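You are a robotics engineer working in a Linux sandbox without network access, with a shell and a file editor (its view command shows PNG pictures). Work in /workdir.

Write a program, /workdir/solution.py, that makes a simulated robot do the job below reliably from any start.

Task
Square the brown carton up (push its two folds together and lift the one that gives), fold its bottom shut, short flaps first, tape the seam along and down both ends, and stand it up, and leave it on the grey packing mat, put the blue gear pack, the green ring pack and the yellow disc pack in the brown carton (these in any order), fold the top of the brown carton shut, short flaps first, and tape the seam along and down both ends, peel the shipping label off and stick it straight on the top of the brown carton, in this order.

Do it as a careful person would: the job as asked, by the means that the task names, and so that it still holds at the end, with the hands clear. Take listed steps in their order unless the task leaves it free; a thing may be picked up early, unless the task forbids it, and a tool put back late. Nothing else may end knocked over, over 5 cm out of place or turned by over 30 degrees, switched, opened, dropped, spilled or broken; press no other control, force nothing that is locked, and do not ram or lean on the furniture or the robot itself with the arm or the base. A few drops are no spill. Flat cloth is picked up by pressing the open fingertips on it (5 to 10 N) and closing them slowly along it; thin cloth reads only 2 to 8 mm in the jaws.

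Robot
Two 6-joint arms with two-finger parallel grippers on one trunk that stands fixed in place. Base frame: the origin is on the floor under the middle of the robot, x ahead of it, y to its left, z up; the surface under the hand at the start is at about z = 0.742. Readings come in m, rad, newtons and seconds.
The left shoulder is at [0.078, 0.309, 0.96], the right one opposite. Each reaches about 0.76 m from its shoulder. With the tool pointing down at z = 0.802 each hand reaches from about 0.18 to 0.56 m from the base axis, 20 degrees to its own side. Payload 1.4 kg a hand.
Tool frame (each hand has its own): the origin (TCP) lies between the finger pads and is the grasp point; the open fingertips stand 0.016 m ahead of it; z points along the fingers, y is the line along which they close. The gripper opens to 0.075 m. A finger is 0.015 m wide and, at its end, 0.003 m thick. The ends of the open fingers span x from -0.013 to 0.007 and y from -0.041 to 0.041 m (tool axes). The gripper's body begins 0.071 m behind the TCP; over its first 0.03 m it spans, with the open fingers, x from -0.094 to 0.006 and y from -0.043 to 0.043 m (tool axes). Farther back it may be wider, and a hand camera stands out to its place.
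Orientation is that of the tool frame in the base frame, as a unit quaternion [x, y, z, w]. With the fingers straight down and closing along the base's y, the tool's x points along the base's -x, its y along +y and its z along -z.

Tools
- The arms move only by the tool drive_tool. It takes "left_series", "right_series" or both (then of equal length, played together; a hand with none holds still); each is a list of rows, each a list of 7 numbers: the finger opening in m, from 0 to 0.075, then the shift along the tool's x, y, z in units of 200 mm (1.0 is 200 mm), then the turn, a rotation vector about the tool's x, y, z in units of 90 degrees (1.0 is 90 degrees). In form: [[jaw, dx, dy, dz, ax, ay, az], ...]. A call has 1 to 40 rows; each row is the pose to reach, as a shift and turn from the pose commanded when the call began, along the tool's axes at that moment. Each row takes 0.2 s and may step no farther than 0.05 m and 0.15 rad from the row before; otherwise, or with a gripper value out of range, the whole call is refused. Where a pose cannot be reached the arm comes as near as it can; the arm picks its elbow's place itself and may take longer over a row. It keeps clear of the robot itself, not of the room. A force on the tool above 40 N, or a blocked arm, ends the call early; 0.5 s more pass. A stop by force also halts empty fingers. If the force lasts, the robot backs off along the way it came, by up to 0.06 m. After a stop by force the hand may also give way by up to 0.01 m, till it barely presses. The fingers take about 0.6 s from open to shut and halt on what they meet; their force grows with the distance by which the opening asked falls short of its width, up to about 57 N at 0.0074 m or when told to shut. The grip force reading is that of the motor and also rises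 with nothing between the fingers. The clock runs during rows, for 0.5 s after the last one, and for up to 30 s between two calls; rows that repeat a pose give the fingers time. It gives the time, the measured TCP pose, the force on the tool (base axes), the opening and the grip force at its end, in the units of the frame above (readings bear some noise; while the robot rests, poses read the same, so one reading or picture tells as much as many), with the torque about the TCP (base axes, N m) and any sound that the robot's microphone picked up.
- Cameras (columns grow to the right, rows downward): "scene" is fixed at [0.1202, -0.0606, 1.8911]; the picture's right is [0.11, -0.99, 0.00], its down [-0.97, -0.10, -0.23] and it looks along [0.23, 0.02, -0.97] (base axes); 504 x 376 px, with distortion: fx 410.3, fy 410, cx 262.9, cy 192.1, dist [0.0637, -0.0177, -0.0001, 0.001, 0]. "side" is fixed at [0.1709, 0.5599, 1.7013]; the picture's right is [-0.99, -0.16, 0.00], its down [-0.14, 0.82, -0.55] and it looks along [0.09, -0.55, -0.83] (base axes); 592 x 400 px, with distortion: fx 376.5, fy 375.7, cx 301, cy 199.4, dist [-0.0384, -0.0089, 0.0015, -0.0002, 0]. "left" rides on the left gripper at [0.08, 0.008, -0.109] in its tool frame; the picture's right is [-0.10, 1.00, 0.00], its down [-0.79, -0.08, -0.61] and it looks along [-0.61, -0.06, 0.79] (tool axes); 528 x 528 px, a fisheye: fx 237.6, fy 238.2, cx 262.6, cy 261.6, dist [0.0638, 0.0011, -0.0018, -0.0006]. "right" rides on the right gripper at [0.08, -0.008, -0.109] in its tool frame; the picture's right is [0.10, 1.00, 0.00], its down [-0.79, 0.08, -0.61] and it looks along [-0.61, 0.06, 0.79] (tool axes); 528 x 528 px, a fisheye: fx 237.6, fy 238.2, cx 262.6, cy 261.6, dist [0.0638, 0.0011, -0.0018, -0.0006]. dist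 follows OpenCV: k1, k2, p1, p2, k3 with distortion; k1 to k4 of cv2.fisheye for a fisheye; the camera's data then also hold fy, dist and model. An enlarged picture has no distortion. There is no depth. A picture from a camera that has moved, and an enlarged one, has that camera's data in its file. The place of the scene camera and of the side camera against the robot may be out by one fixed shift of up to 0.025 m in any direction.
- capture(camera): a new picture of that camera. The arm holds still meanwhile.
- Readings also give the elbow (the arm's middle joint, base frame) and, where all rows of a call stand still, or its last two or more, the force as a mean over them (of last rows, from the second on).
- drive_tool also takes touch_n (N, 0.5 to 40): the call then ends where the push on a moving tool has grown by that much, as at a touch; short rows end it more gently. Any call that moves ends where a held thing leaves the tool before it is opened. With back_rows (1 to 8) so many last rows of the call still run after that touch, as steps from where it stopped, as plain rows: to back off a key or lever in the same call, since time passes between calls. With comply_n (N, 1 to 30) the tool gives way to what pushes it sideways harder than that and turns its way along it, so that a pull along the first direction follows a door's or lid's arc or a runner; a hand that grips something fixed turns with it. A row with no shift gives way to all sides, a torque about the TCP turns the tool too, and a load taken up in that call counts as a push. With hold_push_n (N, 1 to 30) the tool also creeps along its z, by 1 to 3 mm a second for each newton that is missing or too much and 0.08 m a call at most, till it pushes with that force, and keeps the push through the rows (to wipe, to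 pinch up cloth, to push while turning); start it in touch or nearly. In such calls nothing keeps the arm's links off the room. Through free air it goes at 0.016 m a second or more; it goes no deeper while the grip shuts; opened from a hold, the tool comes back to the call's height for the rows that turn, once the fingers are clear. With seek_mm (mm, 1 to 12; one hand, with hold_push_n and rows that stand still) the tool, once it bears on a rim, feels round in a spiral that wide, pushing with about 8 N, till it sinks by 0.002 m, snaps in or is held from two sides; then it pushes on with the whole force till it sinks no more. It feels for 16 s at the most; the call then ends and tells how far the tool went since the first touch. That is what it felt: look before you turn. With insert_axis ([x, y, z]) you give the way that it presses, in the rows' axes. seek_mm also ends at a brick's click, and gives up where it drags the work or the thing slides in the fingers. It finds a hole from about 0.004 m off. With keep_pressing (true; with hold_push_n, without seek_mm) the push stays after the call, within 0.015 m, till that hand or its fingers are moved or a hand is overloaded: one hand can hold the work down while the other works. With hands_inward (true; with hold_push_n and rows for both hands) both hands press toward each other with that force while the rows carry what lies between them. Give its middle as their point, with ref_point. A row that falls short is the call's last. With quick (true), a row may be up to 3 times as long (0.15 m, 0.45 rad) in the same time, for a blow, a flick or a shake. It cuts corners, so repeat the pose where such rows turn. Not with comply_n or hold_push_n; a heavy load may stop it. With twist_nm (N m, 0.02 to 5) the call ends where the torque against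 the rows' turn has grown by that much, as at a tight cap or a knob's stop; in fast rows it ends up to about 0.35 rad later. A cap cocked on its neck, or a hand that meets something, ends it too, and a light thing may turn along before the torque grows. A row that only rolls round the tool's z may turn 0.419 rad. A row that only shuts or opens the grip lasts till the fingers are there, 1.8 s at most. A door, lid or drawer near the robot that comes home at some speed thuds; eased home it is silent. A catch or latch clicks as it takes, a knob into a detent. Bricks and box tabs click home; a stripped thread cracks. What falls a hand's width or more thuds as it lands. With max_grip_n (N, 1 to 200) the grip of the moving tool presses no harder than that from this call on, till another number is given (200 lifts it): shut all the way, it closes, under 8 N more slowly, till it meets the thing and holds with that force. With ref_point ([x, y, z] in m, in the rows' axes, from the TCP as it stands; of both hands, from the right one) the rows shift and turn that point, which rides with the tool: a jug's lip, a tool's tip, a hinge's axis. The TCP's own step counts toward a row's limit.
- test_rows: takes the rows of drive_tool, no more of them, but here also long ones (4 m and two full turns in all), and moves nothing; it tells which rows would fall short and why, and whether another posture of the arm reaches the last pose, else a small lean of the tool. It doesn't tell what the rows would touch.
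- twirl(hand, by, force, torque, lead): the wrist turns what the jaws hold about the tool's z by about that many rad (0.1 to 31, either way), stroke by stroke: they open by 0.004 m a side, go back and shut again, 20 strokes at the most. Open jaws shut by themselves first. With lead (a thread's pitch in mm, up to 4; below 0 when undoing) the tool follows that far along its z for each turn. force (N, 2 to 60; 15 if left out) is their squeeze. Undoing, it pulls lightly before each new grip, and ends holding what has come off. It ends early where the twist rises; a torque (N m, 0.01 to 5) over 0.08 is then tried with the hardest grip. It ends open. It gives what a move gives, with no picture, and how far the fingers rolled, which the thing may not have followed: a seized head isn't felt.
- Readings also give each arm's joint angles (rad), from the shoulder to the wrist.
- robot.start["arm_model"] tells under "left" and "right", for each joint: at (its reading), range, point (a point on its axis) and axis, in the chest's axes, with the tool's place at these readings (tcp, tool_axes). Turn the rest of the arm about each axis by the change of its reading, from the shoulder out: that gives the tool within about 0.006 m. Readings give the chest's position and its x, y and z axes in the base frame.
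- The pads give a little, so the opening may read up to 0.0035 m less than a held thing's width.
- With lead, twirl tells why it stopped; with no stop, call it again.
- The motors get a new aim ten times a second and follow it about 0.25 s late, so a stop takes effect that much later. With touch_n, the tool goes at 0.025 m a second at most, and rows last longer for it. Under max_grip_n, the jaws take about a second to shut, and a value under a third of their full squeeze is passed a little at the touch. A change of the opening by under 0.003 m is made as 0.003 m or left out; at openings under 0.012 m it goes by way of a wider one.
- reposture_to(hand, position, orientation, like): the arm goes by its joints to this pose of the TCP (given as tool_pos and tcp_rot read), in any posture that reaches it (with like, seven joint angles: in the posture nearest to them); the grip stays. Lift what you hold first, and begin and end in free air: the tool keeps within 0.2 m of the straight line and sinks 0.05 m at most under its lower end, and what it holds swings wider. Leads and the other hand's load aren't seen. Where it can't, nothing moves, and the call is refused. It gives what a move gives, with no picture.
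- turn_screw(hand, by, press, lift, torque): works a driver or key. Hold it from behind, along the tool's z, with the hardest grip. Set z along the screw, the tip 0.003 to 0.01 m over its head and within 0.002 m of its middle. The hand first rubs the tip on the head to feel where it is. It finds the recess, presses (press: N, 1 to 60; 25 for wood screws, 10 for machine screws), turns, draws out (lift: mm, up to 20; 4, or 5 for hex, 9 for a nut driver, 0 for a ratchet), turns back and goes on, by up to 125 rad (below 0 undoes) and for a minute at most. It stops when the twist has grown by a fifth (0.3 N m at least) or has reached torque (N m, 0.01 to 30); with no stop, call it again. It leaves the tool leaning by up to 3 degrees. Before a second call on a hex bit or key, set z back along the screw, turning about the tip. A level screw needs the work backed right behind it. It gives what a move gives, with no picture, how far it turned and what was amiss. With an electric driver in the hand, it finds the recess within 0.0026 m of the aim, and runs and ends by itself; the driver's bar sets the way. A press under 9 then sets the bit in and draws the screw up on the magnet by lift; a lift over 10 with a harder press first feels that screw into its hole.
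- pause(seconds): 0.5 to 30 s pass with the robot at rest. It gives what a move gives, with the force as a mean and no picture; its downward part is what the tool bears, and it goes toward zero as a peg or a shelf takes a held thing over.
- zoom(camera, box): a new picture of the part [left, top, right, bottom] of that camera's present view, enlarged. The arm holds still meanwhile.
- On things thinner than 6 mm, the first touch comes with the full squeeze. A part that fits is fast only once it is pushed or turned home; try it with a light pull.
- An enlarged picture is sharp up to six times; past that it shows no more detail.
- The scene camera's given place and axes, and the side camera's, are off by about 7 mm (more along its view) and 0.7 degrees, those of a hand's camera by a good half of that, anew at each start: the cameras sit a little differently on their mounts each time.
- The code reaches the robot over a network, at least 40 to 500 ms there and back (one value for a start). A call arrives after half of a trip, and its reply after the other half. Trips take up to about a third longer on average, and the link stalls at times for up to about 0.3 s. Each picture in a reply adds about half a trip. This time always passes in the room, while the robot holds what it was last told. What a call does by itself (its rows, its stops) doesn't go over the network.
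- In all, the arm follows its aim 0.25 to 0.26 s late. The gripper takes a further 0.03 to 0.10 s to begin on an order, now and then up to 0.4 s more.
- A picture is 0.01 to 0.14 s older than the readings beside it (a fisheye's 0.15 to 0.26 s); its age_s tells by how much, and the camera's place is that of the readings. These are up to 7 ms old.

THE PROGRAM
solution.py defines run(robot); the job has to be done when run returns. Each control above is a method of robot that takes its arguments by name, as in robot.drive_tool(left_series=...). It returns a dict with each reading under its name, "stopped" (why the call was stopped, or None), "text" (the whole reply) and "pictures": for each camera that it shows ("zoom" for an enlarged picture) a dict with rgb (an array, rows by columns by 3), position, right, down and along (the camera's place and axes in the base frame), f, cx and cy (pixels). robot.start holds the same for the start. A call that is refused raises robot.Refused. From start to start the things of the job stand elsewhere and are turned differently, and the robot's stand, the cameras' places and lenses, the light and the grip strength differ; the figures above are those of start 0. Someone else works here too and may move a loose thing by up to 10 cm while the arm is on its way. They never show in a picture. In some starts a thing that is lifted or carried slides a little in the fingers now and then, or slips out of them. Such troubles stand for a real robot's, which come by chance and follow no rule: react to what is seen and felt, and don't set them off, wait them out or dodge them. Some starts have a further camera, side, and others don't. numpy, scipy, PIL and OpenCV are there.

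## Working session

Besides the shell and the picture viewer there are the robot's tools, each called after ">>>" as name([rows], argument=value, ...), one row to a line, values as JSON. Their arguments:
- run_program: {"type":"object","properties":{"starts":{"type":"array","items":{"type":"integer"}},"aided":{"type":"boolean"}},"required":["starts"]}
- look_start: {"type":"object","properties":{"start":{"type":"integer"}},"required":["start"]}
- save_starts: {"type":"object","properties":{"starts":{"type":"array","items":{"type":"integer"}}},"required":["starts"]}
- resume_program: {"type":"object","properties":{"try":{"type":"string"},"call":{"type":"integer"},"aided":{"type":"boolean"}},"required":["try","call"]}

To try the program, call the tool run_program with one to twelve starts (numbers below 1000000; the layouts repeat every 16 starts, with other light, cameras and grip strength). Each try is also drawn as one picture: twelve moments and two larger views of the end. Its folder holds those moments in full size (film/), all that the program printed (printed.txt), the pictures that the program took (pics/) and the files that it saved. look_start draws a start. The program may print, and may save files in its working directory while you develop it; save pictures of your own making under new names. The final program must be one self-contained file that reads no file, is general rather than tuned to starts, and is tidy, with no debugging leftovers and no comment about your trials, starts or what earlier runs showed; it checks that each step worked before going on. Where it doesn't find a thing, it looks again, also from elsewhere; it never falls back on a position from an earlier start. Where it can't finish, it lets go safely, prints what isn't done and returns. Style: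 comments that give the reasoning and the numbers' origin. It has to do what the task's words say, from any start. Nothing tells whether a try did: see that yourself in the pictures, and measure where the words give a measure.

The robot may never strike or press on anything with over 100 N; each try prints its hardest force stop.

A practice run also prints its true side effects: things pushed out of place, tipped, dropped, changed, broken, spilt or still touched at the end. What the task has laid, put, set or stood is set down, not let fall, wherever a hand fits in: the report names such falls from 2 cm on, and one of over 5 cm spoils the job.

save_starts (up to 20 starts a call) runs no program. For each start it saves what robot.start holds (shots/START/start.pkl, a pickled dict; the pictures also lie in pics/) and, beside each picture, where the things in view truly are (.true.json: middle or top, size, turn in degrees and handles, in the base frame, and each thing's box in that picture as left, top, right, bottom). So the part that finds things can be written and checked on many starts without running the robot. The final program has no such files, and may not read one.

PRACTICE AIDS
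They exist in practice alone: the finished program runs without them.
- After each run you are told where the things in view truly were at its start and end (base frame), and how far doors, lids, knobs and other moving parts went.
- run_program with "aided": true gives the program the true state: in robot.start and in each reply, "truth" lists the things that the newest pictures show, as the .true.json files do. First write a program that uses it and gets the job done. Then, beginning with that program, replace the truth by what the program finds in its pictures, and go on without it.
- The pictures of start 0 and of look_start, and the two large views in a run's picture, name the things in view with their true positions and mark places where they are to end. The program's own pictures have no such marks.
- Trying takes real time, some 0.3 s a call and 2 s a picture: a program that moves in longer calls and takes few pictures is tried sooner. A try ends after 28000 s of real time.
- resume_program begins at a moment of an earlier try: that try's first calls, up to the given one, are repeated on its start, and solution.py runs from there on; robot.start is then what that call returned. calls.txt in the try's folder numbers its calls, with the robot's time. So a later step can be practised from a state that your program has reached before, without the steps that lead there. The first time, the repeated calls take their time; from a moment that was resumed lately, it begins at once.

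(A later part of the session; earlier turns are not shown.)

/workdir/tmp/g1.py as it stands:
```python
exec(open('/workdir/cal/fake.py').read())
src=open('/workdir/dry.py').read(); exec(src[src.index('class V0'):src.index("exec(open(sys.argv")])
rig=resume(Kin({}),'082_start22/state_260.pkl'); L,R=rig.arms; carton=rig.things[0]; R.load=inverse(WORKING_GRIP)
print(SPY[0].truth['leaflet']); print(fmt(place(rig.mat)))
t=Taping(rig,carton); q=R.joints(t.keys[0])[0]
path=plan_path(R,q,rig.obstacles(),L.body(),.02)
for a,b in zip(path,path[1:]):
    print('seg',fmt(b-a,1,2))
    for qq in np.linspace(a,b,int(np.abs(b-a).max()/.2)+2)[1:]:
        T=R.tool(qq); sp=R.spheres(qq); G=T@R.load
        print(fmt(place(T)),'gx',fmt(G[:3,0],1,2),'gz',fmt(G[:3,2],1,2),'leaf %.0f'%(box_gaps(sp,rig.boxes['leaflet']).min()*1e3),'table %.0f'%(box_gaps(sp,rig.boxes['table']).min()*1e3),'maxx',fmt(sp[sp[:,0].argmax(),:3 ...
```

```bash
cd /workdir && wc -l prog/*.py && cat mk2.sh && cat exp/g1.py && cat prog/pz_dev.py
```

```text
   142 prog/p0_geometry.py
   311 prog/p1_arm.py
   226 prog/p2_drive.py
   377 prog/p3_vision.py
   447 prog/p4_things.py
   246 prog/p5_carton.py
   200 prog/p6_flaps.py
   206 prog/p7_tape.py
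   256 prog/p8_fill.py
   301 prog/p9_job.py
   151 prog/pz_dev.py
  2863 total
#!/bin/bash
# mk2.sh [exp file]: builds solution.py from prog/ (with the dev part and the experiment if one is given)
cd /workdir
if [ -z "$1" ]; then cat prog/p[0-9]_*.py | grep -v '#dev$' > solution.py; else cat prog/p[0-9]_*.py prog/pz_dev.py "$@" > solution.py; fi
python3 -m py_compile solution.py; date

def spied(name, cam='scene'):
    """logs every move made inside the function of that name"""
    owner, key = (globals(), name) if '.' not in name else (None, name.split('.')[1])
    f = globals()[name] if owner else getattr(globals()[name.split('.')[0]], key)
    def g(*a, **k):
        global LEVEL
        old, lv = Rig.move, LEVEL; print('  >', name); spy_moves(None, cam); LEVEL = 3
        try: return f(*a, **k)
        finally: Rig.move = old; LEVEL = lv
    if owner: owner[key] = g
    else: setattr(globals()[name.split('.')[0]], key, g)
def run(robot):
    global LEVEL; LEVEL=1; TRACE[:]=[4,'b']; to_file(); STOP[0]=12
    spied('roll_over')
    spy = Spy(robot)
    if abs(spy.truth['grey packing mat']['top'][0]-.435)<.01: SPOIL[0]=.01
    try: Job(spy).work()
    except Exception:
        import traceback; print('END', traceback.format_exc()[-600:])
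    print('END real %.0f cpu %.0f'%(_time.time()-SPY[0].t0,_time.process_time()))


# ---- development only
import sys, pickle, glob, os, time as _time
np.set_printoptions(precision=4, suppress=True, linewidth=200)
LEVEL = 1; SPY = [None]; STOP = [99]
import builtins
def to_file():
    """everything printed goes to log.txt; troubles are also printed"""
    def p(*a, **k):
        with open('log.txt', 'a') as h: builtins.print(*a, file=h)
        if str(a[0]).startswith(('Trouble', 'Not done', 'The job', 'END')): builtins.print(SPY[0].n, str(a[0])[:150].replace('Trouble with the step ', ''), *a[1:])
    globals()['print'] = p
def note(*a, level=1):
    if level <= LEVEL: print(*a)
class Spy:
    """wraps the robot: keeps truth, prints odd lines"""
    def __init__(s, robot, n=0):
        s.r = robot; s.fake = 0; s.truth = {}; s.start = robot.start; s.Refused = robot.Refused; s.n = n; s.last = robot.start; s.note(robot.start); s.t0 = _time.time(); SPY[0] = s
    def note(s, r):
        for t in r.get('truth') or []: s.truth[t['name']] = t
        if 'time' in r: s.last = r
    def __getattr__(s, k):
        f = getattr(s.r, k)
        def g(**kw):
            s.n += 1; r = f(**kw); s.note(r)
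            extra = [l[:150] for l in r['text'].split('\n') if l and not l.startswith(('time', 'left_', 'right_', 'chest', 'left joints', 'right joints', 'stops so far', 'heard: rip'))]
            if extra and k == 'drive_tool': print('   >>', s.n, extra)
            return r
        return g
def pack_view(v): return dict(lens=v.lens, frame=v.frame, white=v.white, shown=np.packbits(v.shown), fit=v.fit)
def unpack_view(d):
    v = View(d['lens'], d['frame']); v.white = d['white']; v.shown = np.unpackbits(d['shown'])[:v.shown.size].reshape(v.shown.shape); v.fit = d['fit']; return v
def fmt(v, k=1e3, n=0): return '[' + ' '.join('%.*f' % (n, x * k) for x in np.ravel(v)) + ']'
class _P(pickle.Pickler):
    def persistent_id(s, o):
        if isinstance(o, Spy): return ('spy',)
        if isinstance(o, type) and globals().get(o.__name__) is o and o.__name__ in ('Rig', 'Arm', 'Thing', 'Carton', 'Job', 'View'): return ('cls', o.__name__)
class _U(pickle.Unpickler):
    def persistent_load(s, p): return SPY[0] if p[0] == 'spy' else globals()[p[1]]
def dump(o, f):
    with open(f, 'wb') as h: _P(h).dump(o)
def undump(f):
    with open(f, 'rb') as h: return _U(h).load()
def mark(job, name):
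    s = SPY[0]; note('== %s at call %d, t %.0f, real %.0f' % (name, s.n, s.last['time'], _time.time() - s.t0)); sys.stdout.flush()
    if not getattr(s, 'fake', 0): dump((job, s.truth), 'state_%d.pkl' % s.n)
def resume(robot, f):
    s = Spy(robot, int(f.split('_')[-1][:-4])); job, t = undump('/workdir/runs/' + f); s.truth = {**t, **s.truth}; upgrade(job); return job
def to_model(rig): return rig.mat @ pose(-vec(*SPY[0].truth['grey packing mat']['top']))
def angles():
    T = SPY[0].truth; return ' '.join(''.join(w[0] for w in k.split()[2:]) + '=%.0f' % t['now'] for k, t in sorted(T.items(), key=lambda kt: kt[0].split()[::-1]) if k.startswith('brown carton') and 'now' in t)
def peek(rig, what, cam='scene'):
    if LEVEL < 2 or getattr(SPY[0], 'fake', 0): return
    rig.read(rig.robot.capture(camera=cam)); t = SPY[0].truth.get('brown carton')
    if t: print('   peek', what, t['centre'], t['yaw'], t['tilt'], angles())
def report(rig, thing, views, before):
    s = SPY[0]
    if getattr(s, 'fake', 0): return
    dump(dict(views=[pack_view(v) for v in views], thing=thing, before=before, truth=s.truth, mat=rig.mat), 'look_%d.pkl' % s.n)
    note('  saw', s.n, thing.name, '%.2f' % thing.share, fmt(place(thing.pose)), 'yaw %.1f' % heading(thing.pose[:3, 0]), fmt(thing.form, 1), 'moved', fmt(place(thing.pose) - place(before[0])), fmt(np.degrees(twist_between(before[0], thing.pose)[3:]), 1, 1))
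    t = s.truth.get('brown carton')
    if t and thing.name == 'carton':
        F = thing.pose @ thing.layout(thing.form); p = carry(to_model(rig), vec(*t['centre'])); d = place(F[[0, 2]]) - p; k = norm(d).argmin()
        note('      err', fmt(d[k], n=1), '%.1f' % wrap(thing.yaw - heading(rig.mat[:3, 0]) - t['yaw'], 180), angles())
def true_pose(rig, name, k='centre'):
    t = SPY[0].truth[name]; return to_model(rig) @ pose(vec(*t[k]), turn(Z, t['yaw']))
def watch(rig, *arms, level=2):
    """pictures that don't teach the model, and how each arm stands against its aim"""
    if LEVEL < level or SPY[0].fake: return
    for a in arms: rig.read(rig.robot.capture(camera=a.name))
    print('   watch', SPY[0].n, *(a.name[0] + fmt(a.where() - carry(a.aim, a.point)) + fmt(a.force, 1) for a in arms), angles())
FREE = []
def explain(rig, arm, what, way, free, values, checks, scene):
    FREE.append((free, arm.name[0] + '.' + what))
    if not (LEVEL >= 3 or LEVEL >= 1 and free < 0.3): return
    o = []
    for T, (k, special) in zip(way, checks.items()):
        s = {**scene, **special}; f = rig.freedom(arm, T[None], **s)[0]; q, room = arm.joints(T); sp = arm.spheres(q, s.get('gap')); but = s.get('but', ())
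        if f > free + .1 or f > .9: continue
        d = {n: box_gaps(sp, b) for n, b in rig.boxes.items() if n not in but and n != 'table'}
        d.update({t.name.split()[0] + str(j): box_gaps(sp, b) for t in rig.things if t.name not in but for j, b in enumerate(t.boxes())})
        behind = (carry(T, TIP) - sp[:, :3]) @ T[:3, 2]; behind[HAND_SPHERES:] = 1
        d.update({'T%d' % j: np.where(behind < s.get('tip', .02), 1, box_gaps(sp, b)) for j, b in enumerate([*s.get('touched', ()), rig.boxes['table']])})
        am = np.clip(.2 * behind, .005, .02); n = min(d, key=lambda n: (d[n] / am).min()); i = (d[n] / am).argmin()
        other = s.get('beside'); ap = sphere_gap(sp, rig.other(arm).body() if other is None else other)
        m = np.r_[q - arm.error[:6] - JOINT_LOW, JOINT_HIGH - q + arm.error[:6]]; j = 'reach' if m.min() > room + 1e-6 else 'j%d%s' % (m.argmin() % 6 + 1, '-+'[m.argmin() // 6])
        o.append('%d:%s' % (k, j if abs(room / .2 - f) < 1e-6 else 'arm%.0f#%d' % (ap * 1e3, np.argmin([sphere_gap(x[None], rig.other(arm).body() if other is None else other) for x in sp])) if abs((ap - .01) / .03 - f) < 1e-6 else '%s#%d=%.0f' % (n, i, d[n][i] * 1e3)))
    print('   plan %s %s %.2f' % (arm.name[0], what, free), '[' + ' '.join('%.0f' % (v * 1e3 if abs(v) < .3 else v) for v in values) + ']', *o)
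def zoom(rig, arm, p, size):
    if SPY[0].fake: return
    v = take_view(rig, arm); px = v.project(p); d = norm(p - place(v.frame)); h = min(max(v.lens['f'] * size / d / 2, 30), 200); px = np.clip(px, h, 527 - h)
    rig.robot.zoom(camera=arm.name, box=[int(px[0] - h), int(px[1] - h), int(px[0] + h), int(px[1] + h)]); return v
TRACE = [0]
def brief(rig):
    t = SPY[0].truth.get('brown carton'); return '%s %.0f t%.0f ' % (fmt(t['centre']), t['yaw'], t['tilt']) + ' '.join(a for a in angles().split() if a[1] in TRACE[1:] or a[1] == 'w' and a[0] == 'r')
def traced(rig, arms, k):
    if not TRACE[0] or SPY[0].fake: return
    if k % TRACE[0] == 0: rig.read(rig.robot.capture(camera='scene'))
    print('    t', SPY[0].n, k, *(a.name[0] + fmt(-a.lag()) + 'F' + fmt(a.push, 1) for a in arms), brief(rig) if k % TRACE[0] == 0 else '')

def upgrade(rig):
    """states saved by earlier versions"""
    if not hasattr(rig, 'tries'): rig.tries = 0
    rig = getattr(rig, 'rig', rig)
    for a in rig.arms:
        if not hasattr(a, 'idle'): a.idle = False
        if not hasattr(a, 'held'): a.held, a.load = None, np.eye(4)
        if not hasattr(a, 'source'): a.source = None
    for t in rig.things:
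        n = new_gun() if t.name == 'gun' else new_pack(t.name.split()[0]) if 'pack' in t.name else new_feeder() if t.name == 'feeder' else Carton()
        for k in ('mass', 'spheres'): setattr(t, k, getattr(n, k))
def taped(rig, t, name, T):
    if not TRACE[0] or SPY[0].fake: return
    a = t.arm; TRACE.append(0); k = TRACE.count(0)
    if k % TRACE[0] == 0: rig.read(rig.robot.capture(camera='scene'))
    print('   ', SPY[0].n, name, fmt(carry(inverse(t.top), carry(T, a.point))[::2]), fmt((a.where() - carry(T, a.point)) @ axes(t.top)), fmt(t.lead @ axes(t.top)), 'rip' * any('rip' in l for l in rig.heard), brief(rig) if k % TRACE[0] == 0 else '')
def swung(rig, n=1):
    if not TRACE[0] or SPY[0].fake: return
    for k in range(n):
        r = rig.read(rig.robot.capture(camera='scene')); t = SPY[0].truth['brown carton']; print('   swing %.1f' % r['time'], fmt(t['centre']), t['yaw'], t['tilt'], *(a.name[0] + fmt(-a.lag()) for a in rig.arms))
def pick(robot, table):
    """resumes from the state whose time is nearest: {time: (file, function)}"""
    f, g = table[min(table, key=lambda t: abs(t - robot.start['time']))]; job = resume(robot, f); g(job, job.rig); print('cpu %.0f real %.0f' % (_time.process_time(), _time.time() - SPY[0].t0))
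def shot(rig, cam='scene'):
    if not SPY[0].fake: rig.read(rig.robot.capture(camera=cam))
    return brief(rig)
def lags(rig): return ' '.join(a.name[0] + fmt(-a.lag()) + 'F' + fmt(a.force, 1) for a in rig.arms)
def spy_moves(rig, cam='scene', only_push=False):
    """prints every move"""
    old = Rig.move
    def move(self, ways, pushes=None, *a, **k):
        old(self, ways, pushes, *a, **k)
        if not only_push or any(norm(a.push) > 0 for a in self.arms): print('    m', SPY[0].n, *(a.name[0] + fmt(a.where()) + fmt(-a.lag()) + 'F' + fmt(a.push, 1) for a in ways), shot(self, cam) if cam else '')
    Rig.move = move
def checked(rig, carton, here, views, merit):
    if SPY[0].fake: return
    dump(dict(views=[pack_view(v) for v in views], thing=carton, before=(carton.pose, carton.form), truth=SPY[0].truth, mat=rig.mat), 'check_%d.pkl' % SPY[0].n)
    note('    check', SPY[0].n, '%.2f %.2f' % (here.share, merit), fmt(place(here.pose) - place(carton.pose)))
SPOIL = [0]
def pinned(rig, carton, wall, angle):
    if SPY[0].fake: return
    views = [take_view(rig, a) for a in rig.arms[:1 + (angle > 0)]]
    dump(dict(views=[pack_view(v) for v in views], thing=carton, wall=wall, angle=angle, truth=SPY[0].truth, mat=rig.mat), 'pin_%d.pkl' % SPY[0].n)
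    print('    pin', SPY[0].n, '%.0f' % angle, fmt(carry(inverse(wall), rig.left.where()), n=1), lags(rig), brief(rig))
    if angle > 0 and SPOIL[0]:
        SPOIL[0] = 0; T = rig.right.aim; rig.move({rig.right: shifted(T, -.06 * Z + .01 * wall[:3, 0])}, {rig.right: 0 * Z}, step=.008); rig.shift(rig.right, .04 * wall[:3, 0]); raise Mishap('spoilt')
def strip_seen(rig, carton, view, contrast, way):
    if SPY[0].fake: contrast[:] = 1; return
    dump(dict(views=[pack_view(view)], thing=carton, truth=SPY[0].truth, mat=rig.mat), 'strip_%d.pkl' % SPY[0].n)
    print('   strip', SPY[0].n, fmt(contrast, 100), fmt(way, 1, 2))
```

```bash
cd /workdir && cat prog/p9_job.py prog/p5_carton.py
```

```text
# ---------------------------------------------------------------------------------------------------------
# The job
# ---------------------------------------------------------------------------------------------------------
# A fit or a search that finds nothing to work with fails with one of the latter two.
TROUBLES = Mishap, ValueError, IndexError


def back_off(rig):
    """After a mishap: ends both hands' pushes at once, takes note of a load that has slipped out, and draws clear."""
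    for arm in rig.arms:
        if not arm.in_step:
            rig.regain_step(arm)
    with contextlib.suppress(Mishap):
        rig.move({arm: arm.pose for arm in rig.arms}, dict.fromkeys(rig.arms, 0 * Z), least=2, rest=3)
    for arm in rig.arms:
        if arm.held and arm.gap < 0.01:
            thing, arm.held, fell = arm.held, None, arm.pose @ arm.load
            thing.pose, thing.share = flat_pose(*place(fell)[:2], heading(fell[:3, 0]), thing.rest_z), 0
            rig.things.append(thing)
        with contextlib.suppress(Mishap):
            if not arm.held and arm.gap > 0.001:
                rig.set_jaw(arm, max(arm.gap, 0.025))
            if np.delete(arm.body(), np.s_[HAND_SPHERES:ARM_SPHERES], 0)[:, 2].min() < 1:
                away = hovering(arm.aim @ pose(-0.02 * Z * (not arm.held)), 0.02)
                way = [T for T in (away, hovering(away, 0.04)) if arm.joints(T)[1] > 0.05]
                # Where the hand can't go straight up, the shoulder alone lifts it.
                rig.move({arm: way or arm.tool(arm.joints(arm.aim)[0] + (0, -0.12, 0, 0, 0, 0))}, step=0.012)
    for arm in rig.arms:
        if not arm.held:
            with contextlib.suppress(Mishap):
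                rig.park(arm)


class Job:
    """Each step looks, and tells that its goal is reached or else acts once."""

    def __init__(self, robot):
        self.rig = Rig(robot)
        self.carton, self.gun, self.feeder = Carton(), new_gun(), new_feeder()
        self.packs = [new_pack(colour) for colour in ("green", "blue", "yellow")]
        self.packed = {}        # the poses of the packs that are in the carton, in the frame of its foot
        self.views, self.gun_home, self.gun_stand = [], None, None
        self.doubt = None       # about the carton, since it was last seen
        self.fussy = False      # about the carton's place: so it is after a mishap, till the carton has been moved
        self.count = 0          # of the steps that are done
        self.tries = 0          # of an act that the present step doesn't repeat without end

    def steps(self):
        """What is to be done, how, and in how many rounds at most."""
        def closing(end):
            return [(f"fold the {flap} {end} flap", functools.partial(self.fold, flap), 9)
                    for flap in ("left", "right", "back", "front")] + [(f"tape the {end}", self.tape, 16)]

        return [("find the things", self.survey, 6), ("make room", self.make_room, 8),
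                ("slide the flat carton into reach", self.slide, 9), ("square the carton up", self.square, 8),
                ("stand it on its top", self.stand, 5), *closing("bottom"),
                ("lay the gun aside", self.lay_gun_aside, 6), ("stand the carton up", self.turn_over, 9),
                *((f"put the {pack.name} in", functools.partial(self.stow, pack), 16) for pack in self.packs),
                *closing("top"), ("put the gun back", self.return_gun, 8), ("stick the label on", self.label, 5),
                ("leave the carton on the mat", self.leave, 2)]

    def look(self):
        if self.doubt is not None:
            see_carton(self.rig, self.carton, **self.doubt)
        self.doubt = None
        for pack, at in self.packed.items():
            pack.pose = self.carton.foot @ at

    def goal(self, posture):
        """Where the carton is to be: on the mat, where both hands reach it and the leaflet and the gun leave room.
        Bottom up it may stand partly beside the mat."""
        x, y, _ = place(self.rig.mat)
        if posture == "flat":
            foot = flat_pose(np.clip(0.49, x - 0.06, x + 0.05), np.clip(-0.12, y + 0.06, y + 0.09), -96, MAT_Z)
            return foot @ pose(X * WIDTH / 2)
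        x = max(0.44, x - 0.14) if posture == "bottom up" else np.clip(0.44, x - 0.075, x + 0.075)
        return flat_pose(x, np.clip(-0.165, y - 0.09, y + 0.09), -85.5, MAT_Z)

    def off(self, goal, shift, yaw):
        return (np.abs(place(goal) - place(self.carton.foot))[:2] > shift).any() or abs(
            wrap(self.carton.yaw - heading(goal[:3, 0]))) > yaw

    def overhang(self):
        """How far the carton's walls stand out over the mat's edge."""
        return (np.abs(carry(inverse(self.rig.mat), self.carton.corners()[:32])) - MAT_HALF)[:, :2].max()

    def survey(self):
        rig, things = self.rig, [self.carton, self.gun, self.feeder, *self.packs]
        if not self.views:
            self.views = get_bearings(rig)
        missing = [thing for thing in things if thing.share < 0.42 and find_anywhere(thing, self.views, rig.mat) < 0.42]
        note('   found', *(t.name + ' %.2f' % t.share for t in things))  #dev
        if missing:
            for arm in rig.arms:
                around = carry(rig.mat, MAT_POINTS[::4] - 0.25 * MIRROR[arm.name] * Y)
                self.views.append(look_from(rig, arm, around, (0.3, 0.55), avoid=self.views))
            return False
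        face_flat_right(self.carton, nearest_views(self.views, place(self.carton.pose), 6))
        report(rig, self.carton, [], (self.carton.pose, 0))  #dev
        rig.things, self.views, self.gun_home = things, [], self.gun.pose
        del rig.boxes["unseen"]
        return True

    def see_pack(self, pack):
        first_of(lambda arm: see(self.rig, pack, [arm], 0.015, 8), self.rig.arms[::1 if pack.pose[1, 3] > 0.13 else -1])

    def make_room(self):
        """Moves a pack that the standing carton would come too near to, for its own sake or for the hand's."""
        rig, ends = self.rig, [self.goal(posture) for posture in ("bottom up", "upright")]
        space = blend(*ends, 0.5), vec(LENGTH / 2 + 0.005, WIDTH / 2 + 0.005 + norm(place(ends[0]) - place(ends[1])) / 2, 0.18)
        for pack in self.packs:
            gap = box_gaps(carry_spheres(pack.pose, pack.spheres), space).min()
            rig.boxes["carton's space"] = space
            hindered = gap < 0.025 or gap < 0.06 and upright_grips(rig, pack, alike(pack, np.arange(4) / 4)).max() < 0.5
            spots = free_spots(rig, pack) if hindered else None
            del rig.boxes["carton's space"]
            if hindered:
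                self.see_pack(pack)
                return bring_pack(rig, pack, spots)
        return True

    def slide(self):
        self.look()
        if not self.off(self.goal("flat"), (0.015, 0.035), 7):
            return True
        self.doubt = dict(shift=0.02, yaw=8, shear=0.5)
        slide_flat(self.rig, self.carton, self.goal("flat"))

    def square(self):
        self.look()
        shear = self.carton.angle("shear")
        if shear > 75:
            return True
        if shear < 15 and self.fussy and not self.slide():
            return False
        self.doubt = dict(shear=10, others=[copy.copy(self.carton)])
        square_up(self.rig, self.carton)

    def stand(self):
        self.look()
        if self.carton.standing:
            return True
        self.doubt = dict(shift=0.015, others=[copy.copy(self.carton)])
        stand_up(self.rig, self.carton, self.goal("bottom up"))

    def in_place(self):
        """Draws the carton back by a long flap if the work has shifted it, unless tape holds that flap down."""
        self.look()
        carton, upright = self.carton, self.carton.form[5] > 45
        goal = self.goal("upright" if upright else "bottom up")
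        astray = self.off(goal, *((0.01, 3) if self.fussy else (0.025, 8))) or upright and self.overhang() > 0.015
        if astray and carton.angle("front") < 60:
            self.doubt, self.fussy = dict(shift=0.015), False
            drag_carton(self.rig, carton, goal, sum(pack.mass for pack in self.packed))
        return self.doubt is None

    def fold(self, flap):
        self.look()
        # The packs keep a short flap from going down as far as in the empty carton.
        if self.carton.angle(flap) > (36 if flap in ("front", "back") else 72 if self.packed else 85):
            return True
        if self.in_place():
            self.doubt = dict(shift=0.015, yaw=6, scan=[flap])
            if flap in ("front", "back"):
                fold_long_flap(self.rig, self.carton, flap)
            elif flap == "left" and not self.packed and abs(self.carton.angle("shear") - 90) > 2.5 and not self.tries:
                self.tries = 1
                true_up(self.rig, self.carton)
            else:
                self.tries = 0
                fold_short_flap(self.rig, self.carton, flap, not self.packed)

    def tape(self):
        rig, gun = self.rig, self.gun
        self.look()
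        if self.tries and (tape_lies(rig, self.carton) or self.tries == 3 and self.carton.angle("front") > 75):
            return True
        for flap in ("back", "front"):      # the fingers that hold the flaps shut have to land outside their edges
            if self.carton.angle(flap) < 33:
                return self.fold(flap)
        if not self.in_place():
            return False
        rig.park(rig.left)
        see(rig, gun, [rig.right], 0.015, 8)
        if not can_take_gun(rig, gun):
            return move_gun(rig, gun, self.gun_home, False)
        self.gun_stand = gun.pose if self.gun_stand is None else self.gun_stand
        pick_up(rig, rig.right, gun, gun.pose @ WORKING_GRIP, HANDLE_OPENING, HANDLE_WIDTH)
        rig.right.source = self.gun_stand, HANDLE_OPENING
        taping = Taping(rig, self.carton, not self.packed)
        self.doubt = dict(shift=0.015, yaw=6, scan=["front", "back"])
        taping.begin()
        taping.finish()
        self.tries += 1
        taping.part()

    def lay_gun_aside(self):
        """The gun has been put back by now. If it slipped on the way, it may lie where the carton is to swing."""
        rig, gun = self.rig, self.gun
        if gun.share == 0:
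            see(rig, gun, [rig.right], 0.015, 8)
        if box_gaps(carry_spheres(gun.pose, gun.spheres), (self.carton.foot, vec(0.17, 0.2, 0.2))).min() > 0:
            return True
        move_gun(rig, gun, self.gun_home, False)

    def return_gun(self):
        see(self.rig, self.gun, [self.rig.right], 0.015, 8)
        miss = twist_between(self.gun.pose, self.gun_home)
        if norm(miss[:2]) < 0.02 and abs(miss[5]) < math.radians(12):
            return True
        move_gun(self.rig, self.gun, self.gun_home, True)

    def turn_over(self):
        self.look()
        carton = self.carton
        if carton.standing and carton.form[5] > 45:
            return True
        self.doubt = dict(shift=0.015, yaw=6, others=carton.tumbled())
        if carton.pose[0, 2] < -0.6:        # its open end faces the robot
            stand_up(self.rig, carton, self.goal("upright"))
        else:
            roll_over(self.rig, carton, self.goal("bottom up"))

    def stow(self, pack):
        rig, carton, (first, second, _) = self.rig, self.carton, self.packs
        if not self.in_place():
            return False
        if pack.share == 0 and inside(carton, pack) is not None:    # it has slipped out over the carton
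            look_inside(rig, carton, pack)
            if pack.share < 0.3:
                self.see_pack(pack)
        at = inside(carton, pack)
        if at is not None:
            self.packed[pack] = inverse(carton.foot) @ pack.pose
            if pack is not first or abs(at[1]) > WIDTH / 2 - pack.halves[0, 1] - 0.007:
                return True
            del self.packed[pack]
            push_aside(rig, carton, pack, np.sign(at[1]))
        else:
            self.see_pack(pack)
            likes = alike(pack, np.arange(4) / 4)
            free = upright_grips(rig, pack, likes)
            if free.max() < 0.4:
                return bring_pack(rig, pack, free_spots(rig, pack))
            rig.park(rig.left)
            take_pack(rig, rig.right, pack, likes[free.argmax()], pack_grip(pack))
            across = 0.008 if pack is first else -0.008 * np.sign(inside(carton, first)[1])
            lower_pack(rig, carton, across, FLOOR + 2 * second.halves[0, 2] * (pack not in (first, second)))
        look_inside(rig, carton, pack)

    def label(self):
        rig = self.rig
        self.look()
        if label_shows(rig, self.carton):
            return True
        see(rig, self.feeder, [rig.left])
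        labelling = first_of(lambda arm: Labelling(rig, arm, self.feeder, self.carton), rig.arms)
        labelling.peel()
        mark(self, 'peeled')  #dev
        self.doubt = {}
        labelling.stick()
        labelling.smooth()

    def leave(self):
        self.look()
        return self.overhang() < 0.04

    def empty_hands(self):
        for arm in self.rig.arms:
            if arm.held:
                put_back(self.rig, arm)

    def achieve(self, what, step, rounds):
        for _ in range(rounds):
            try:
                self.empty_hands()
                if step():
                    return True
            except TROUBLES as trouble:
                print(f"Trouble with the step '{what}': {trouble}.")
                if not isinstance(trouble, Mishap): print('END', __import__('traceback').format_exc()[-500:])  #dev
                self.fussy = True
                back_off(self.rig)
        return False

    def work(self):
        steps = self.steps()
        while self.count < len(steps) and self.achieve(*steps[self.count]):
            self.count, self.tries, self.fussy = self.count + 1, 0, False
            mark(self, steps[self.count - 1][0])  #dev
            if self.count == STOP[0]: return  #dev
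        undone = [what for what, _, _ in steps[self.count:]]
        if not self.achieve("draw the hands clear", lambda: [self.rig.park(arm) for arm in self.rig.arms], 3):
            undone.append("draw the hands clear")
        print("Not done: " + "; ".join(undone) if undone else "The job is done.")


def run(robot):
    Job(robot).work()


# ---------------------------------------------------------------------------------------------------------
# Handling the carton
# ---------------------------------------------------------------------------------------------------------
def see_carton(rig, carton, shift=0.008, yaw=4, shear=3, scan=(), others=()):
    views = see(rig, carton, rig.arms, shift, yaw, np.r_[shear, np.full(8, 2)], scan, others)
    if carton.standing and carton.pose[1, 0] > 0:       # the front is the long wall that faces the robot
        vars(carton).update(vars(carton.half_turned()))
    return views


def check_carton(rig, arm, carton):
    """A last look from where the hand waits, since someone may have moved the carton meanwhile. From so near, little
    of it may show, so it counts as moved only if it fits clearly better elsewhere."""
    views, here, there, loose = [take_view(rig, arm)], copy.copy(carton), copy.copy(carton), np.full(9, 2)
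    here.fit(views, np.r_[on_table(0.002, 1), loose], reaches=(8, 5, 3))
    merit = here.merit(views)
    checked(rig, carton, here, views, merit)  #dev
    if merit < 0.45:
        there.fit(views, np.r_[on_table(0.05, 10), loose], (1000, 400, 400, 400), (12, 8, 5, 3))
        note('      elsewhere %.2f' % there.merit(views), fmt(place(there.pose) - place(carton.pose)))  #dev
        if there.merit(views) > merit + 0.25 and norm(place(there.pose) - place(carton.pose)) > 0.015:
            raise Mishap("the carton is no longer where it was")


def pinch(rig, arm, way):
    """Closes on a flap at the second pose of the way, from where the hand waits at the first."""
    arm.point, opening = 0 * Z, arm.jaw
    rig.move({arm: way[1]}, step=0.012, rest=1)
    rig.set_jaw(arm, 0, max_grip_n=200)
    if not 0.0005 < arm.gap < 0.007:        # the card reads about 0.003
        rig.set_jaw(arm, opening)
        rig.move({arm: way[0]})
        raise Mishap("the flap wasn't caught")


def slide_flat(rig, carton, goal):
    """Takes the flat carton between two fingertips, by its folds or its flaps' edges, and slides it toward the
    goal, turning it by 40 degrees at most. Pressed on from above, it would stick to the mat."""
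    by = np.clip(wrap(heading(goal[:3, 0]) - carton.yaw), -40, 40)
    flanks = np.array([(x, y, -1) for x in (0, -1) for y in (-0.47, 0.47)]).T      # the shut fingers' edges

    def grip(arm, feet, quarters, offset, choosy):
        rightward, forward = (turn(Z, -90 * quarters) @ v for v in (X, Y))
        inward = -MIRROR[arm.name] * rightward
        spot = offset * forward - inward * (LONG_CREASE + FLAP if quarters % 2 else (LENGTH + WIDTH) / 2)
        low = spot[0] < -0.1        # the right part of the flat stands 5 mm off the mat
        spot[2] = 0 if low else 0.0055
        track = np.vstack([carry(feet[0], spot - 0.016 * inward + [0.035 * Z, 0 * Z]), carry(feet, spot)])
        normals, ahead = axes(feet) @ inward, track[-1] - track[2]

        def make(azimuth, tilt, roll):
            R = attitude(heading(track[4] - ARM_BASE[arm.name]) + azimuth, tilt, roll)
            points = leading(R, normals[2])
            rise = rise_of(R, points)
            # The tip has to meet the low edge with its very end, or with a flank that doesn't hang over it.
            good = ((normals[::4] @ R @ flanks / (R @ flanks)[:, 2:]).max((1, 2)) < 0.3) & (rise < 0.0045 - 0.0025 * low)
            # A finger that is pushed along point first digs in where it touches the mat.
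            firm = gripping(R, normals[0]) & gripping(R, normals[-1]) & (R[..., 2] @ ahead < 0.15 * norm(ahead) + 0.003)
            return only(good & (firm | (not choosy)), holding(track + rise[:, None, None] * Z, R[:, None], points[:, None])), points

        return *rig.plan(arm, "slide the carton", make, [(-140, 0, 140), (0, 25, 55), (-180, 180)],
                         dict.fromkeys((0, 1, 4, 6), {}), gap=0, but=["carton"], beside=FAR_AWAY), normals, 3 * normals - 1.5 * low * Z

    def plan(option):
        choosy, share, quarters, offset = option
        feet = blend(carton.foot, flat_pose(*place(goal)[:2], carton.yaw + by, MAT_Z), np.linspace(0, share, 5)[:, None])
        # No corner may swing into the leaflet's foot, 0.19 m behind the mat's middle and to the right of it.
        corners = carry(inverse(rig.mat) @ feet @ inverse(carton.foot), carton.corners())
        excess = np.where(corners[..., 1] < 0.05, corners[..., 0] - 0.18, 0).max(1)
        feet = shifted(feet, -np.outer(np.maximum(excess - max(excess[0], 0), 0), X))
        return {arm: grip(arm, feet, quarters, offset, choosy) for arm in rig.arms}, feet[-1]

    askew = (carton.yaw + by / 2 + 90) / 90
    sides = sorted((n for n in range(-4, 5) if abs(n - askew) < 0.7), key=lambda n: abs(n - askew))
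    grips, end = first_of(plan, list(itertools.product((True, False), (1, 0.5), sides, (0, -0.045, 0.045, -0.09, 0.09))))
    for arm, (way, arm.point, _, _) in grips.items():
        rig.travel(arm, way[0], 0)
        check_carton(rig, arm, carton)
        rig.settle(arm, way[1], step=0.012)
    rig.move({arm: shifted(way[2], 0.003 * normals[0]) for arm, (way, _, normals, _) in grips.items()},
             {arm: pushes[0] * Z for arm, (_, _, _, pushes) in grips.items()}, step=0.005)
    rig.move({arm: way[2:] for arm, (way, _, _, _) in grips.items()},
             {arm: pushes for arm, (_, _, _, pushes) in grips.items()}, step=0.01, least=3, rest=2)
    for _ in range(2):      # friction holds the soft arms back along the carton's edges
        along = np.cross(Z, grips[rig.left][2][-1])
        behind = {arm: along * (along @ (carry(way[-1], arm.point) - arm.where())) for arm, (way, _, _, _) in grips.items()}
        note('   lag', *(fmt(b) + fmt(-arm.lag()) + fmt(arm.force, 1) for arm, b in behind.items()))  #dev
        if max(map(norm, behind.values())) > 0.004:
            rig.move({arm: shifted(arm.aim, lag) for arm, lag in behind.items()}, step=0.005, rest=1)
    rig.move({arm: shifted(way[-1], np.array([0 * Z, -0.01 * normals[-1], 0.04 * Z - 0.01 * normals[-1]]))
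              for arm, (way, _, normals, _) in grips.items()}, {arm: np.zeros((3, 3)) for arm in grips}, least=2)
    carton.lay(*place(end)[:2], heading(end[:3, 0]), False)


def square_up(rig, carton):
    """The lower long flap stands 4 mm proud of the short flap above it. The left fingertip pins that ledge
    while the right hand pushes the right fold in and lifts it. The creases spring back by about 50 degrees,
    so the walls are led on to their stop at 135."""
    left, right = rig.arms
    shear = carton.form[0]
    wall = carton.foot @ pose(-X * WIDTH / 2 * cosd(shear))     # under the middle of the front wall
    ledge = -SHORT_CREASE - FLAP
    ledge -= SPOIL[0]  #dev
    swept = wall @ pose((-0.1, 0, 0.08)), vec(0.2, -ledge, 0.07)        # by the rising flaps

    def make_pin(along, azimuth, tilt, roll):
        # The tip slides in just over the lower flap, till it has pushed the edge of the upper one on by 3 mm.
        R = attitude(carton.yaw + azimuth, tilt, roll)
        points = leading(R, wall[:3, 1])
        spots = np.c_[along, 0 * along + ledge, 0.0045 + rise_of(R, points)]
        track = spots[:, None] + [(0, -0.018, 0.025), (0, -0.014, 0), (0, 0.003, 0)]
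        return holding(carry(wall, track), R[:, None], points[:, None]), points

    pin, left.point = rig.plan(left, "pin the carton", make_pin,
                               [(-0.03, 0.015, 0.022), (45, 65, 85), (35, 50, 56), (-105, -90, -75)],
                               {0: {}, 1: {}, 2: {"touched": [swept]}}, 0, gap=0, but=["carton"], beside=FAR_AWAY)

    # The lower one of the open right fingers slips under the fold and follows the right wall round its crease.
    angles = np.linspace(max(shear - 10, 0), 138, 15)
    radius = WIDTH - 0.012 - 0.0002 * np.minimum(angles, 90)
    arc = np.c_[LENGTH / 2 + radius * cosd(angles), 0 * angles, 0.003 + radius * sind(angles)]
    arc = np.vstack([arc[0] + (0.04, 0, 0.025), arc[0] + X * 0.035, arc])
    # Each of the four creases resists with some 0.2 N m more once it has yielded.
    pushes = np.interp(angles, (20, 90), (0, 5))[:, None] * np.c_[-sind(angles), 0 * angles, cosd(angles)]

    def make_lift(across, azimuth, tilt, side):
        side = np.where(side > 0, 1, -1)
        lower = np.outer(side, Y) * (OPEN / 2 + 0.0015) + TIP
        R = attitude(carton.yaw + azimuth, tilt, 90 * side)
        return holding(carry(wall, across[:, None, None] * Y + arc), R[:, None], lower[:, None]), lower

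    lift, right.point = rig.plan(right, "lift the fold", make_lift,
                                 [(-0.04, -0.025, 0.04), (110, 135, 160), (35, 45, 55), (-1, 1)],
                                 {0: {"but": ()}, 1: {}, 2: {}, 11: {}, 16: {}}, gap=OPEN, but=["carton"],
                                 beside=left.spheres(left.joints(pin[2])[0], 0))
    rig.travel(right, lift[0], OPEN)
    rig.travel(left, pin[0], 0)
    for arm in right, left:
        check_carton(rig, arm, carton)
    rig.settle(left, pin[1], step=0.012)
    rig.shift(left, place(pin[2]) - place(pin[1]), step=0.004)
    rig.move({left: shifted(pin[2], -Z * 0.002)}, {left: 2 * wall[:3, 1] - 8 * Z}, least=4, rest=1)
    rig.settle(right, lift[1], step=0.012)
    pushes = pushes @ axes(wall).T
    pinned(rig, carton, wall, 0)  #dev
    rig.move({right: lift[2:6]}, {right: pushes[:4]}, step=0.005, rest=1)
    pinned(rig, carton, wall, angles[3])  #dev
    rig.move({right: lift[6:]}, {right: pushes[4:]}, step=0.008, rest=6)
    watch(rig, right, left)  #dev
    back = [k for k in range(13, -1, -1) if angles[k] > 65]
    rig.move({right: lift[2:][back]}, {right: 0 * Z}, step=0.012)
    rig.move({left: [pin[2], pin[0]], right: [right.aim, shifted(right.aim, wall[:3, 0] * 0.03)]},
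             {left: np.zeros((2, 3))}, least=2)
    carton.pose = shifted(carton.pose, wall[:3, 0] * WIDTH / 2 * (cosd(84) - cosd(shear)))
    carton.form = carton.posed(shear=84).form


def stand_up(rig, carton, goal):
    """The right hand pinches the upper long flap, carries the lying carton to the goal and swings it up onto its
    far end. The wrist can't make the whole quarter turn, so the hand begins ahead of the flap. In the air the
    carton's weight bends that flap by some 11 degrees; it lands on its front edge and is tipped upright on that."""
    arm = rig.right
    edge = vec(0, -WIDTH / 2 - THICK, -LONG_CREASE - (THICK / 2 if carton.form[5] > 45 else FLAP))
    angles, lifts = vec(0, 15, 35, 55, 70, 70, 80, 90), vec(0, 0.02, 0.035, 0.035, 0.03, 0, 0, 0)
    edges = blend(carton.foot @ pose(-Y * edge[2]), goal @ pose(Y * edge[1]), vec(0, 0.05, 0.4, 0.8, 1, 1, 1, 1)[:, None])
    poses = edges @ pose(np.outer(lifts, Z), turn(X, 90 - angles)) @ pose(-edge)
    crease = vec(WIDTH / 2 * cosd(carton.form[0]), WIDTH / 2 + THICK / 2, LONG_CREASE)
    level = carton.pose @ pose(crease, turn(X, carton.form[3]))

    def make(along, height, swing, ahead, behind, side):
        grips = pose(np.c_[along, 0 * along, height], turn(Y, swing) @ turn(Z, (side > 0) * 180) @ DOWN)
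        leads = (np.outer(ahead, (1, 0.8, 0.4, 0, 0, 0, 0, 0)) - np.outer(behind, (0, 0, 0, 0, 0, 0, 0.4, 1))
                 + (0, 3, 8, 12, 11, 8, 3, 0))
        ways = poses @ pose(crease, turn(X, -leads)) @ grips[:, None]
        first, back = pose(place(level @ grips), axes(ways[:, 0])), (FLAP + 0.026 - height)[:, None]
        return [np.concatenate([shifted(first, back * level[:3, 2])[:, None], first[:, None], ways,
                                shifted(ways[:, -1], back * (Z - 0.5 * goal[:3, 1]))[:, None]], 1)]

    way, = rig.plan(arm, "stand the carton up", make,
                    [(-0.05, 0.01, 0.07), (0.03, 0.042, 0.055), (-25, 0, 45), (15, 22, 32), (0, 2, 14), (-1, 1)],
                    {0: {}, 1: {"but": ()}, 3: {}, 6: {}, 9: {}, 10: {}}, gap=0.06, but=["carton"], beside=FAR_AWAY)
    arm.point = 0 * Z
    rig.park(rig.left)
    rig.travel(arm, way[0], 0.06)
    check_carton(rig, arm, carton)
    pinch(rig, arm, way)
    rig.move({arm: way[2:7]}, step=0.012, rest=2)
    watch(rig, arm)  #dev
    rig.move({arm: way[7:-1]}, step=0.008, rest=2)
    watch(rig, arm)  #dev
    rig.set_jaw(arm, 0.04)
    rig.move({arm: way[-1]})
    carton.lay(*place(goal)[:2], heading(goal[:3, 0]), True)


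def roll_over(rig, carton, goal):
    """Two fingertips squeeze the end walls of the half-shut carton at its centre of mass, 0.012 m toward its open
    end. They lift it and turn a quarter turn with it, its top away from the robot; their pads' friction is enough to
    take it along."""
    axle = pose(carry(carton.pose, (0.012 if carton.form[5] > 45 else -0.012) * Z), turn(Z, wrap(carton.yaw + 90, 180) - 90))
    corners = carry(inverse(axle), carton.corners())
    # The wrists can't make the whole turn; the mat tips the carton through the last 15 degrees.
    frames = blend(axle, goal, np.linspace(0, 1, 5)[:, None]) @ pose(0 * Z, turn(X, -np.linspace(0, 75, 5)))
    frames[:, 2, 3] = MAT_Z + 0.014 - (axes(frames) @ corners.T)[:, 2].min(1)
    frames = np.array([axle, *frames, frames[-1]])
    frames[-1, 2, 3] = MAT_Z - 0.004 + corners[:, 1].max()

    def grip(arm):
        inward = -MIRROR[arm.name] * X
        walls, normals = frames @ pose(-inward * (LENGTH / 2 + THICK)), axes(frames) @ inward
        first, last = (shifted(walls[k], 0.02 * Z - 0.03 * normals[k]) for k in (0, -1))
        track = np.array([first, *walls, last])

        def make(ahead, tilt, roll):
            R = turn(X, ahead) @ attitude(heading(inward), tilt, roll)
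            points = leading(R, inward)
            return only(gripping(R, inward) & (inward @ R[..., 2].T > 0.55), track @ holding(0 * Z, R, points)[:, None]), points

        checks = {k: {"touched": [(frames[np.clip(k - 1, 0, 6)], vec(LENGTH / 2 + THICK, 0.125, 0.125))]}
                  for k in (0, 1, 2, 4, 6, 7, 8)}
        return *rig.plan(arm, "roll the carton over", make, [(20, 65, 110), (33, 42, 50), (-180, 180)], checks,
                         gap=0, but=["carton"], beside=FAR_AWAY), normals

    def lead(part, squeeze, **options):
        rig.move({arm: way[1:-1][part] for arm, (way, _, _) in grips.items()},
                 {arm: squeeze * (inward[part] + 0.1 * Z) for arm, (_, _, inward) in grips.items()}, **options)
        swung(rig)  #dev
        # Without the carton between them, the soft arms close in by 0.03 m.
        return norm(rig.left.where() - rig.right.where()) > LENGTH - 0.01

    grips = {arm: grip(arm) for arm in rig.arms}
    for arm, (way, arm.point, inward) in grips.items():
        rig.travel(arm, way[0], 0)
        check_carton(rig, arm, carton)
        rig.settle(arm, shifted(way[1], -0.008 * inward[0]), 0.002, step=0.012)
    lead(0, 1, step=0.004)
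    held = (lead(0, 6, least=3, rest=1) and lead(1, 6, step=0.008) and lead(slice(2, 6), 6, least=5, rest=1)
            and lead(6, 6, step=0.006, rest=2))
    rig.move({arm: arm.aim for arm in grips}, dict.fromkeys(grips, 0 * Z), least=3)
    rig.move({arm: shifted(arm.aim, place(way[-1]) - place(way[-2])) for arm, (way, _, _) in grips.items()}, step=0.01)
    vars(carton).update(vars(carton.tumbled()[2 if carton.standing else 0]))
    carton.lay(*place(goal)[:2], heading(goal[:3, 0]), carton.standing)
    if not held:
        raise Mishap("the carton has slipped")
```

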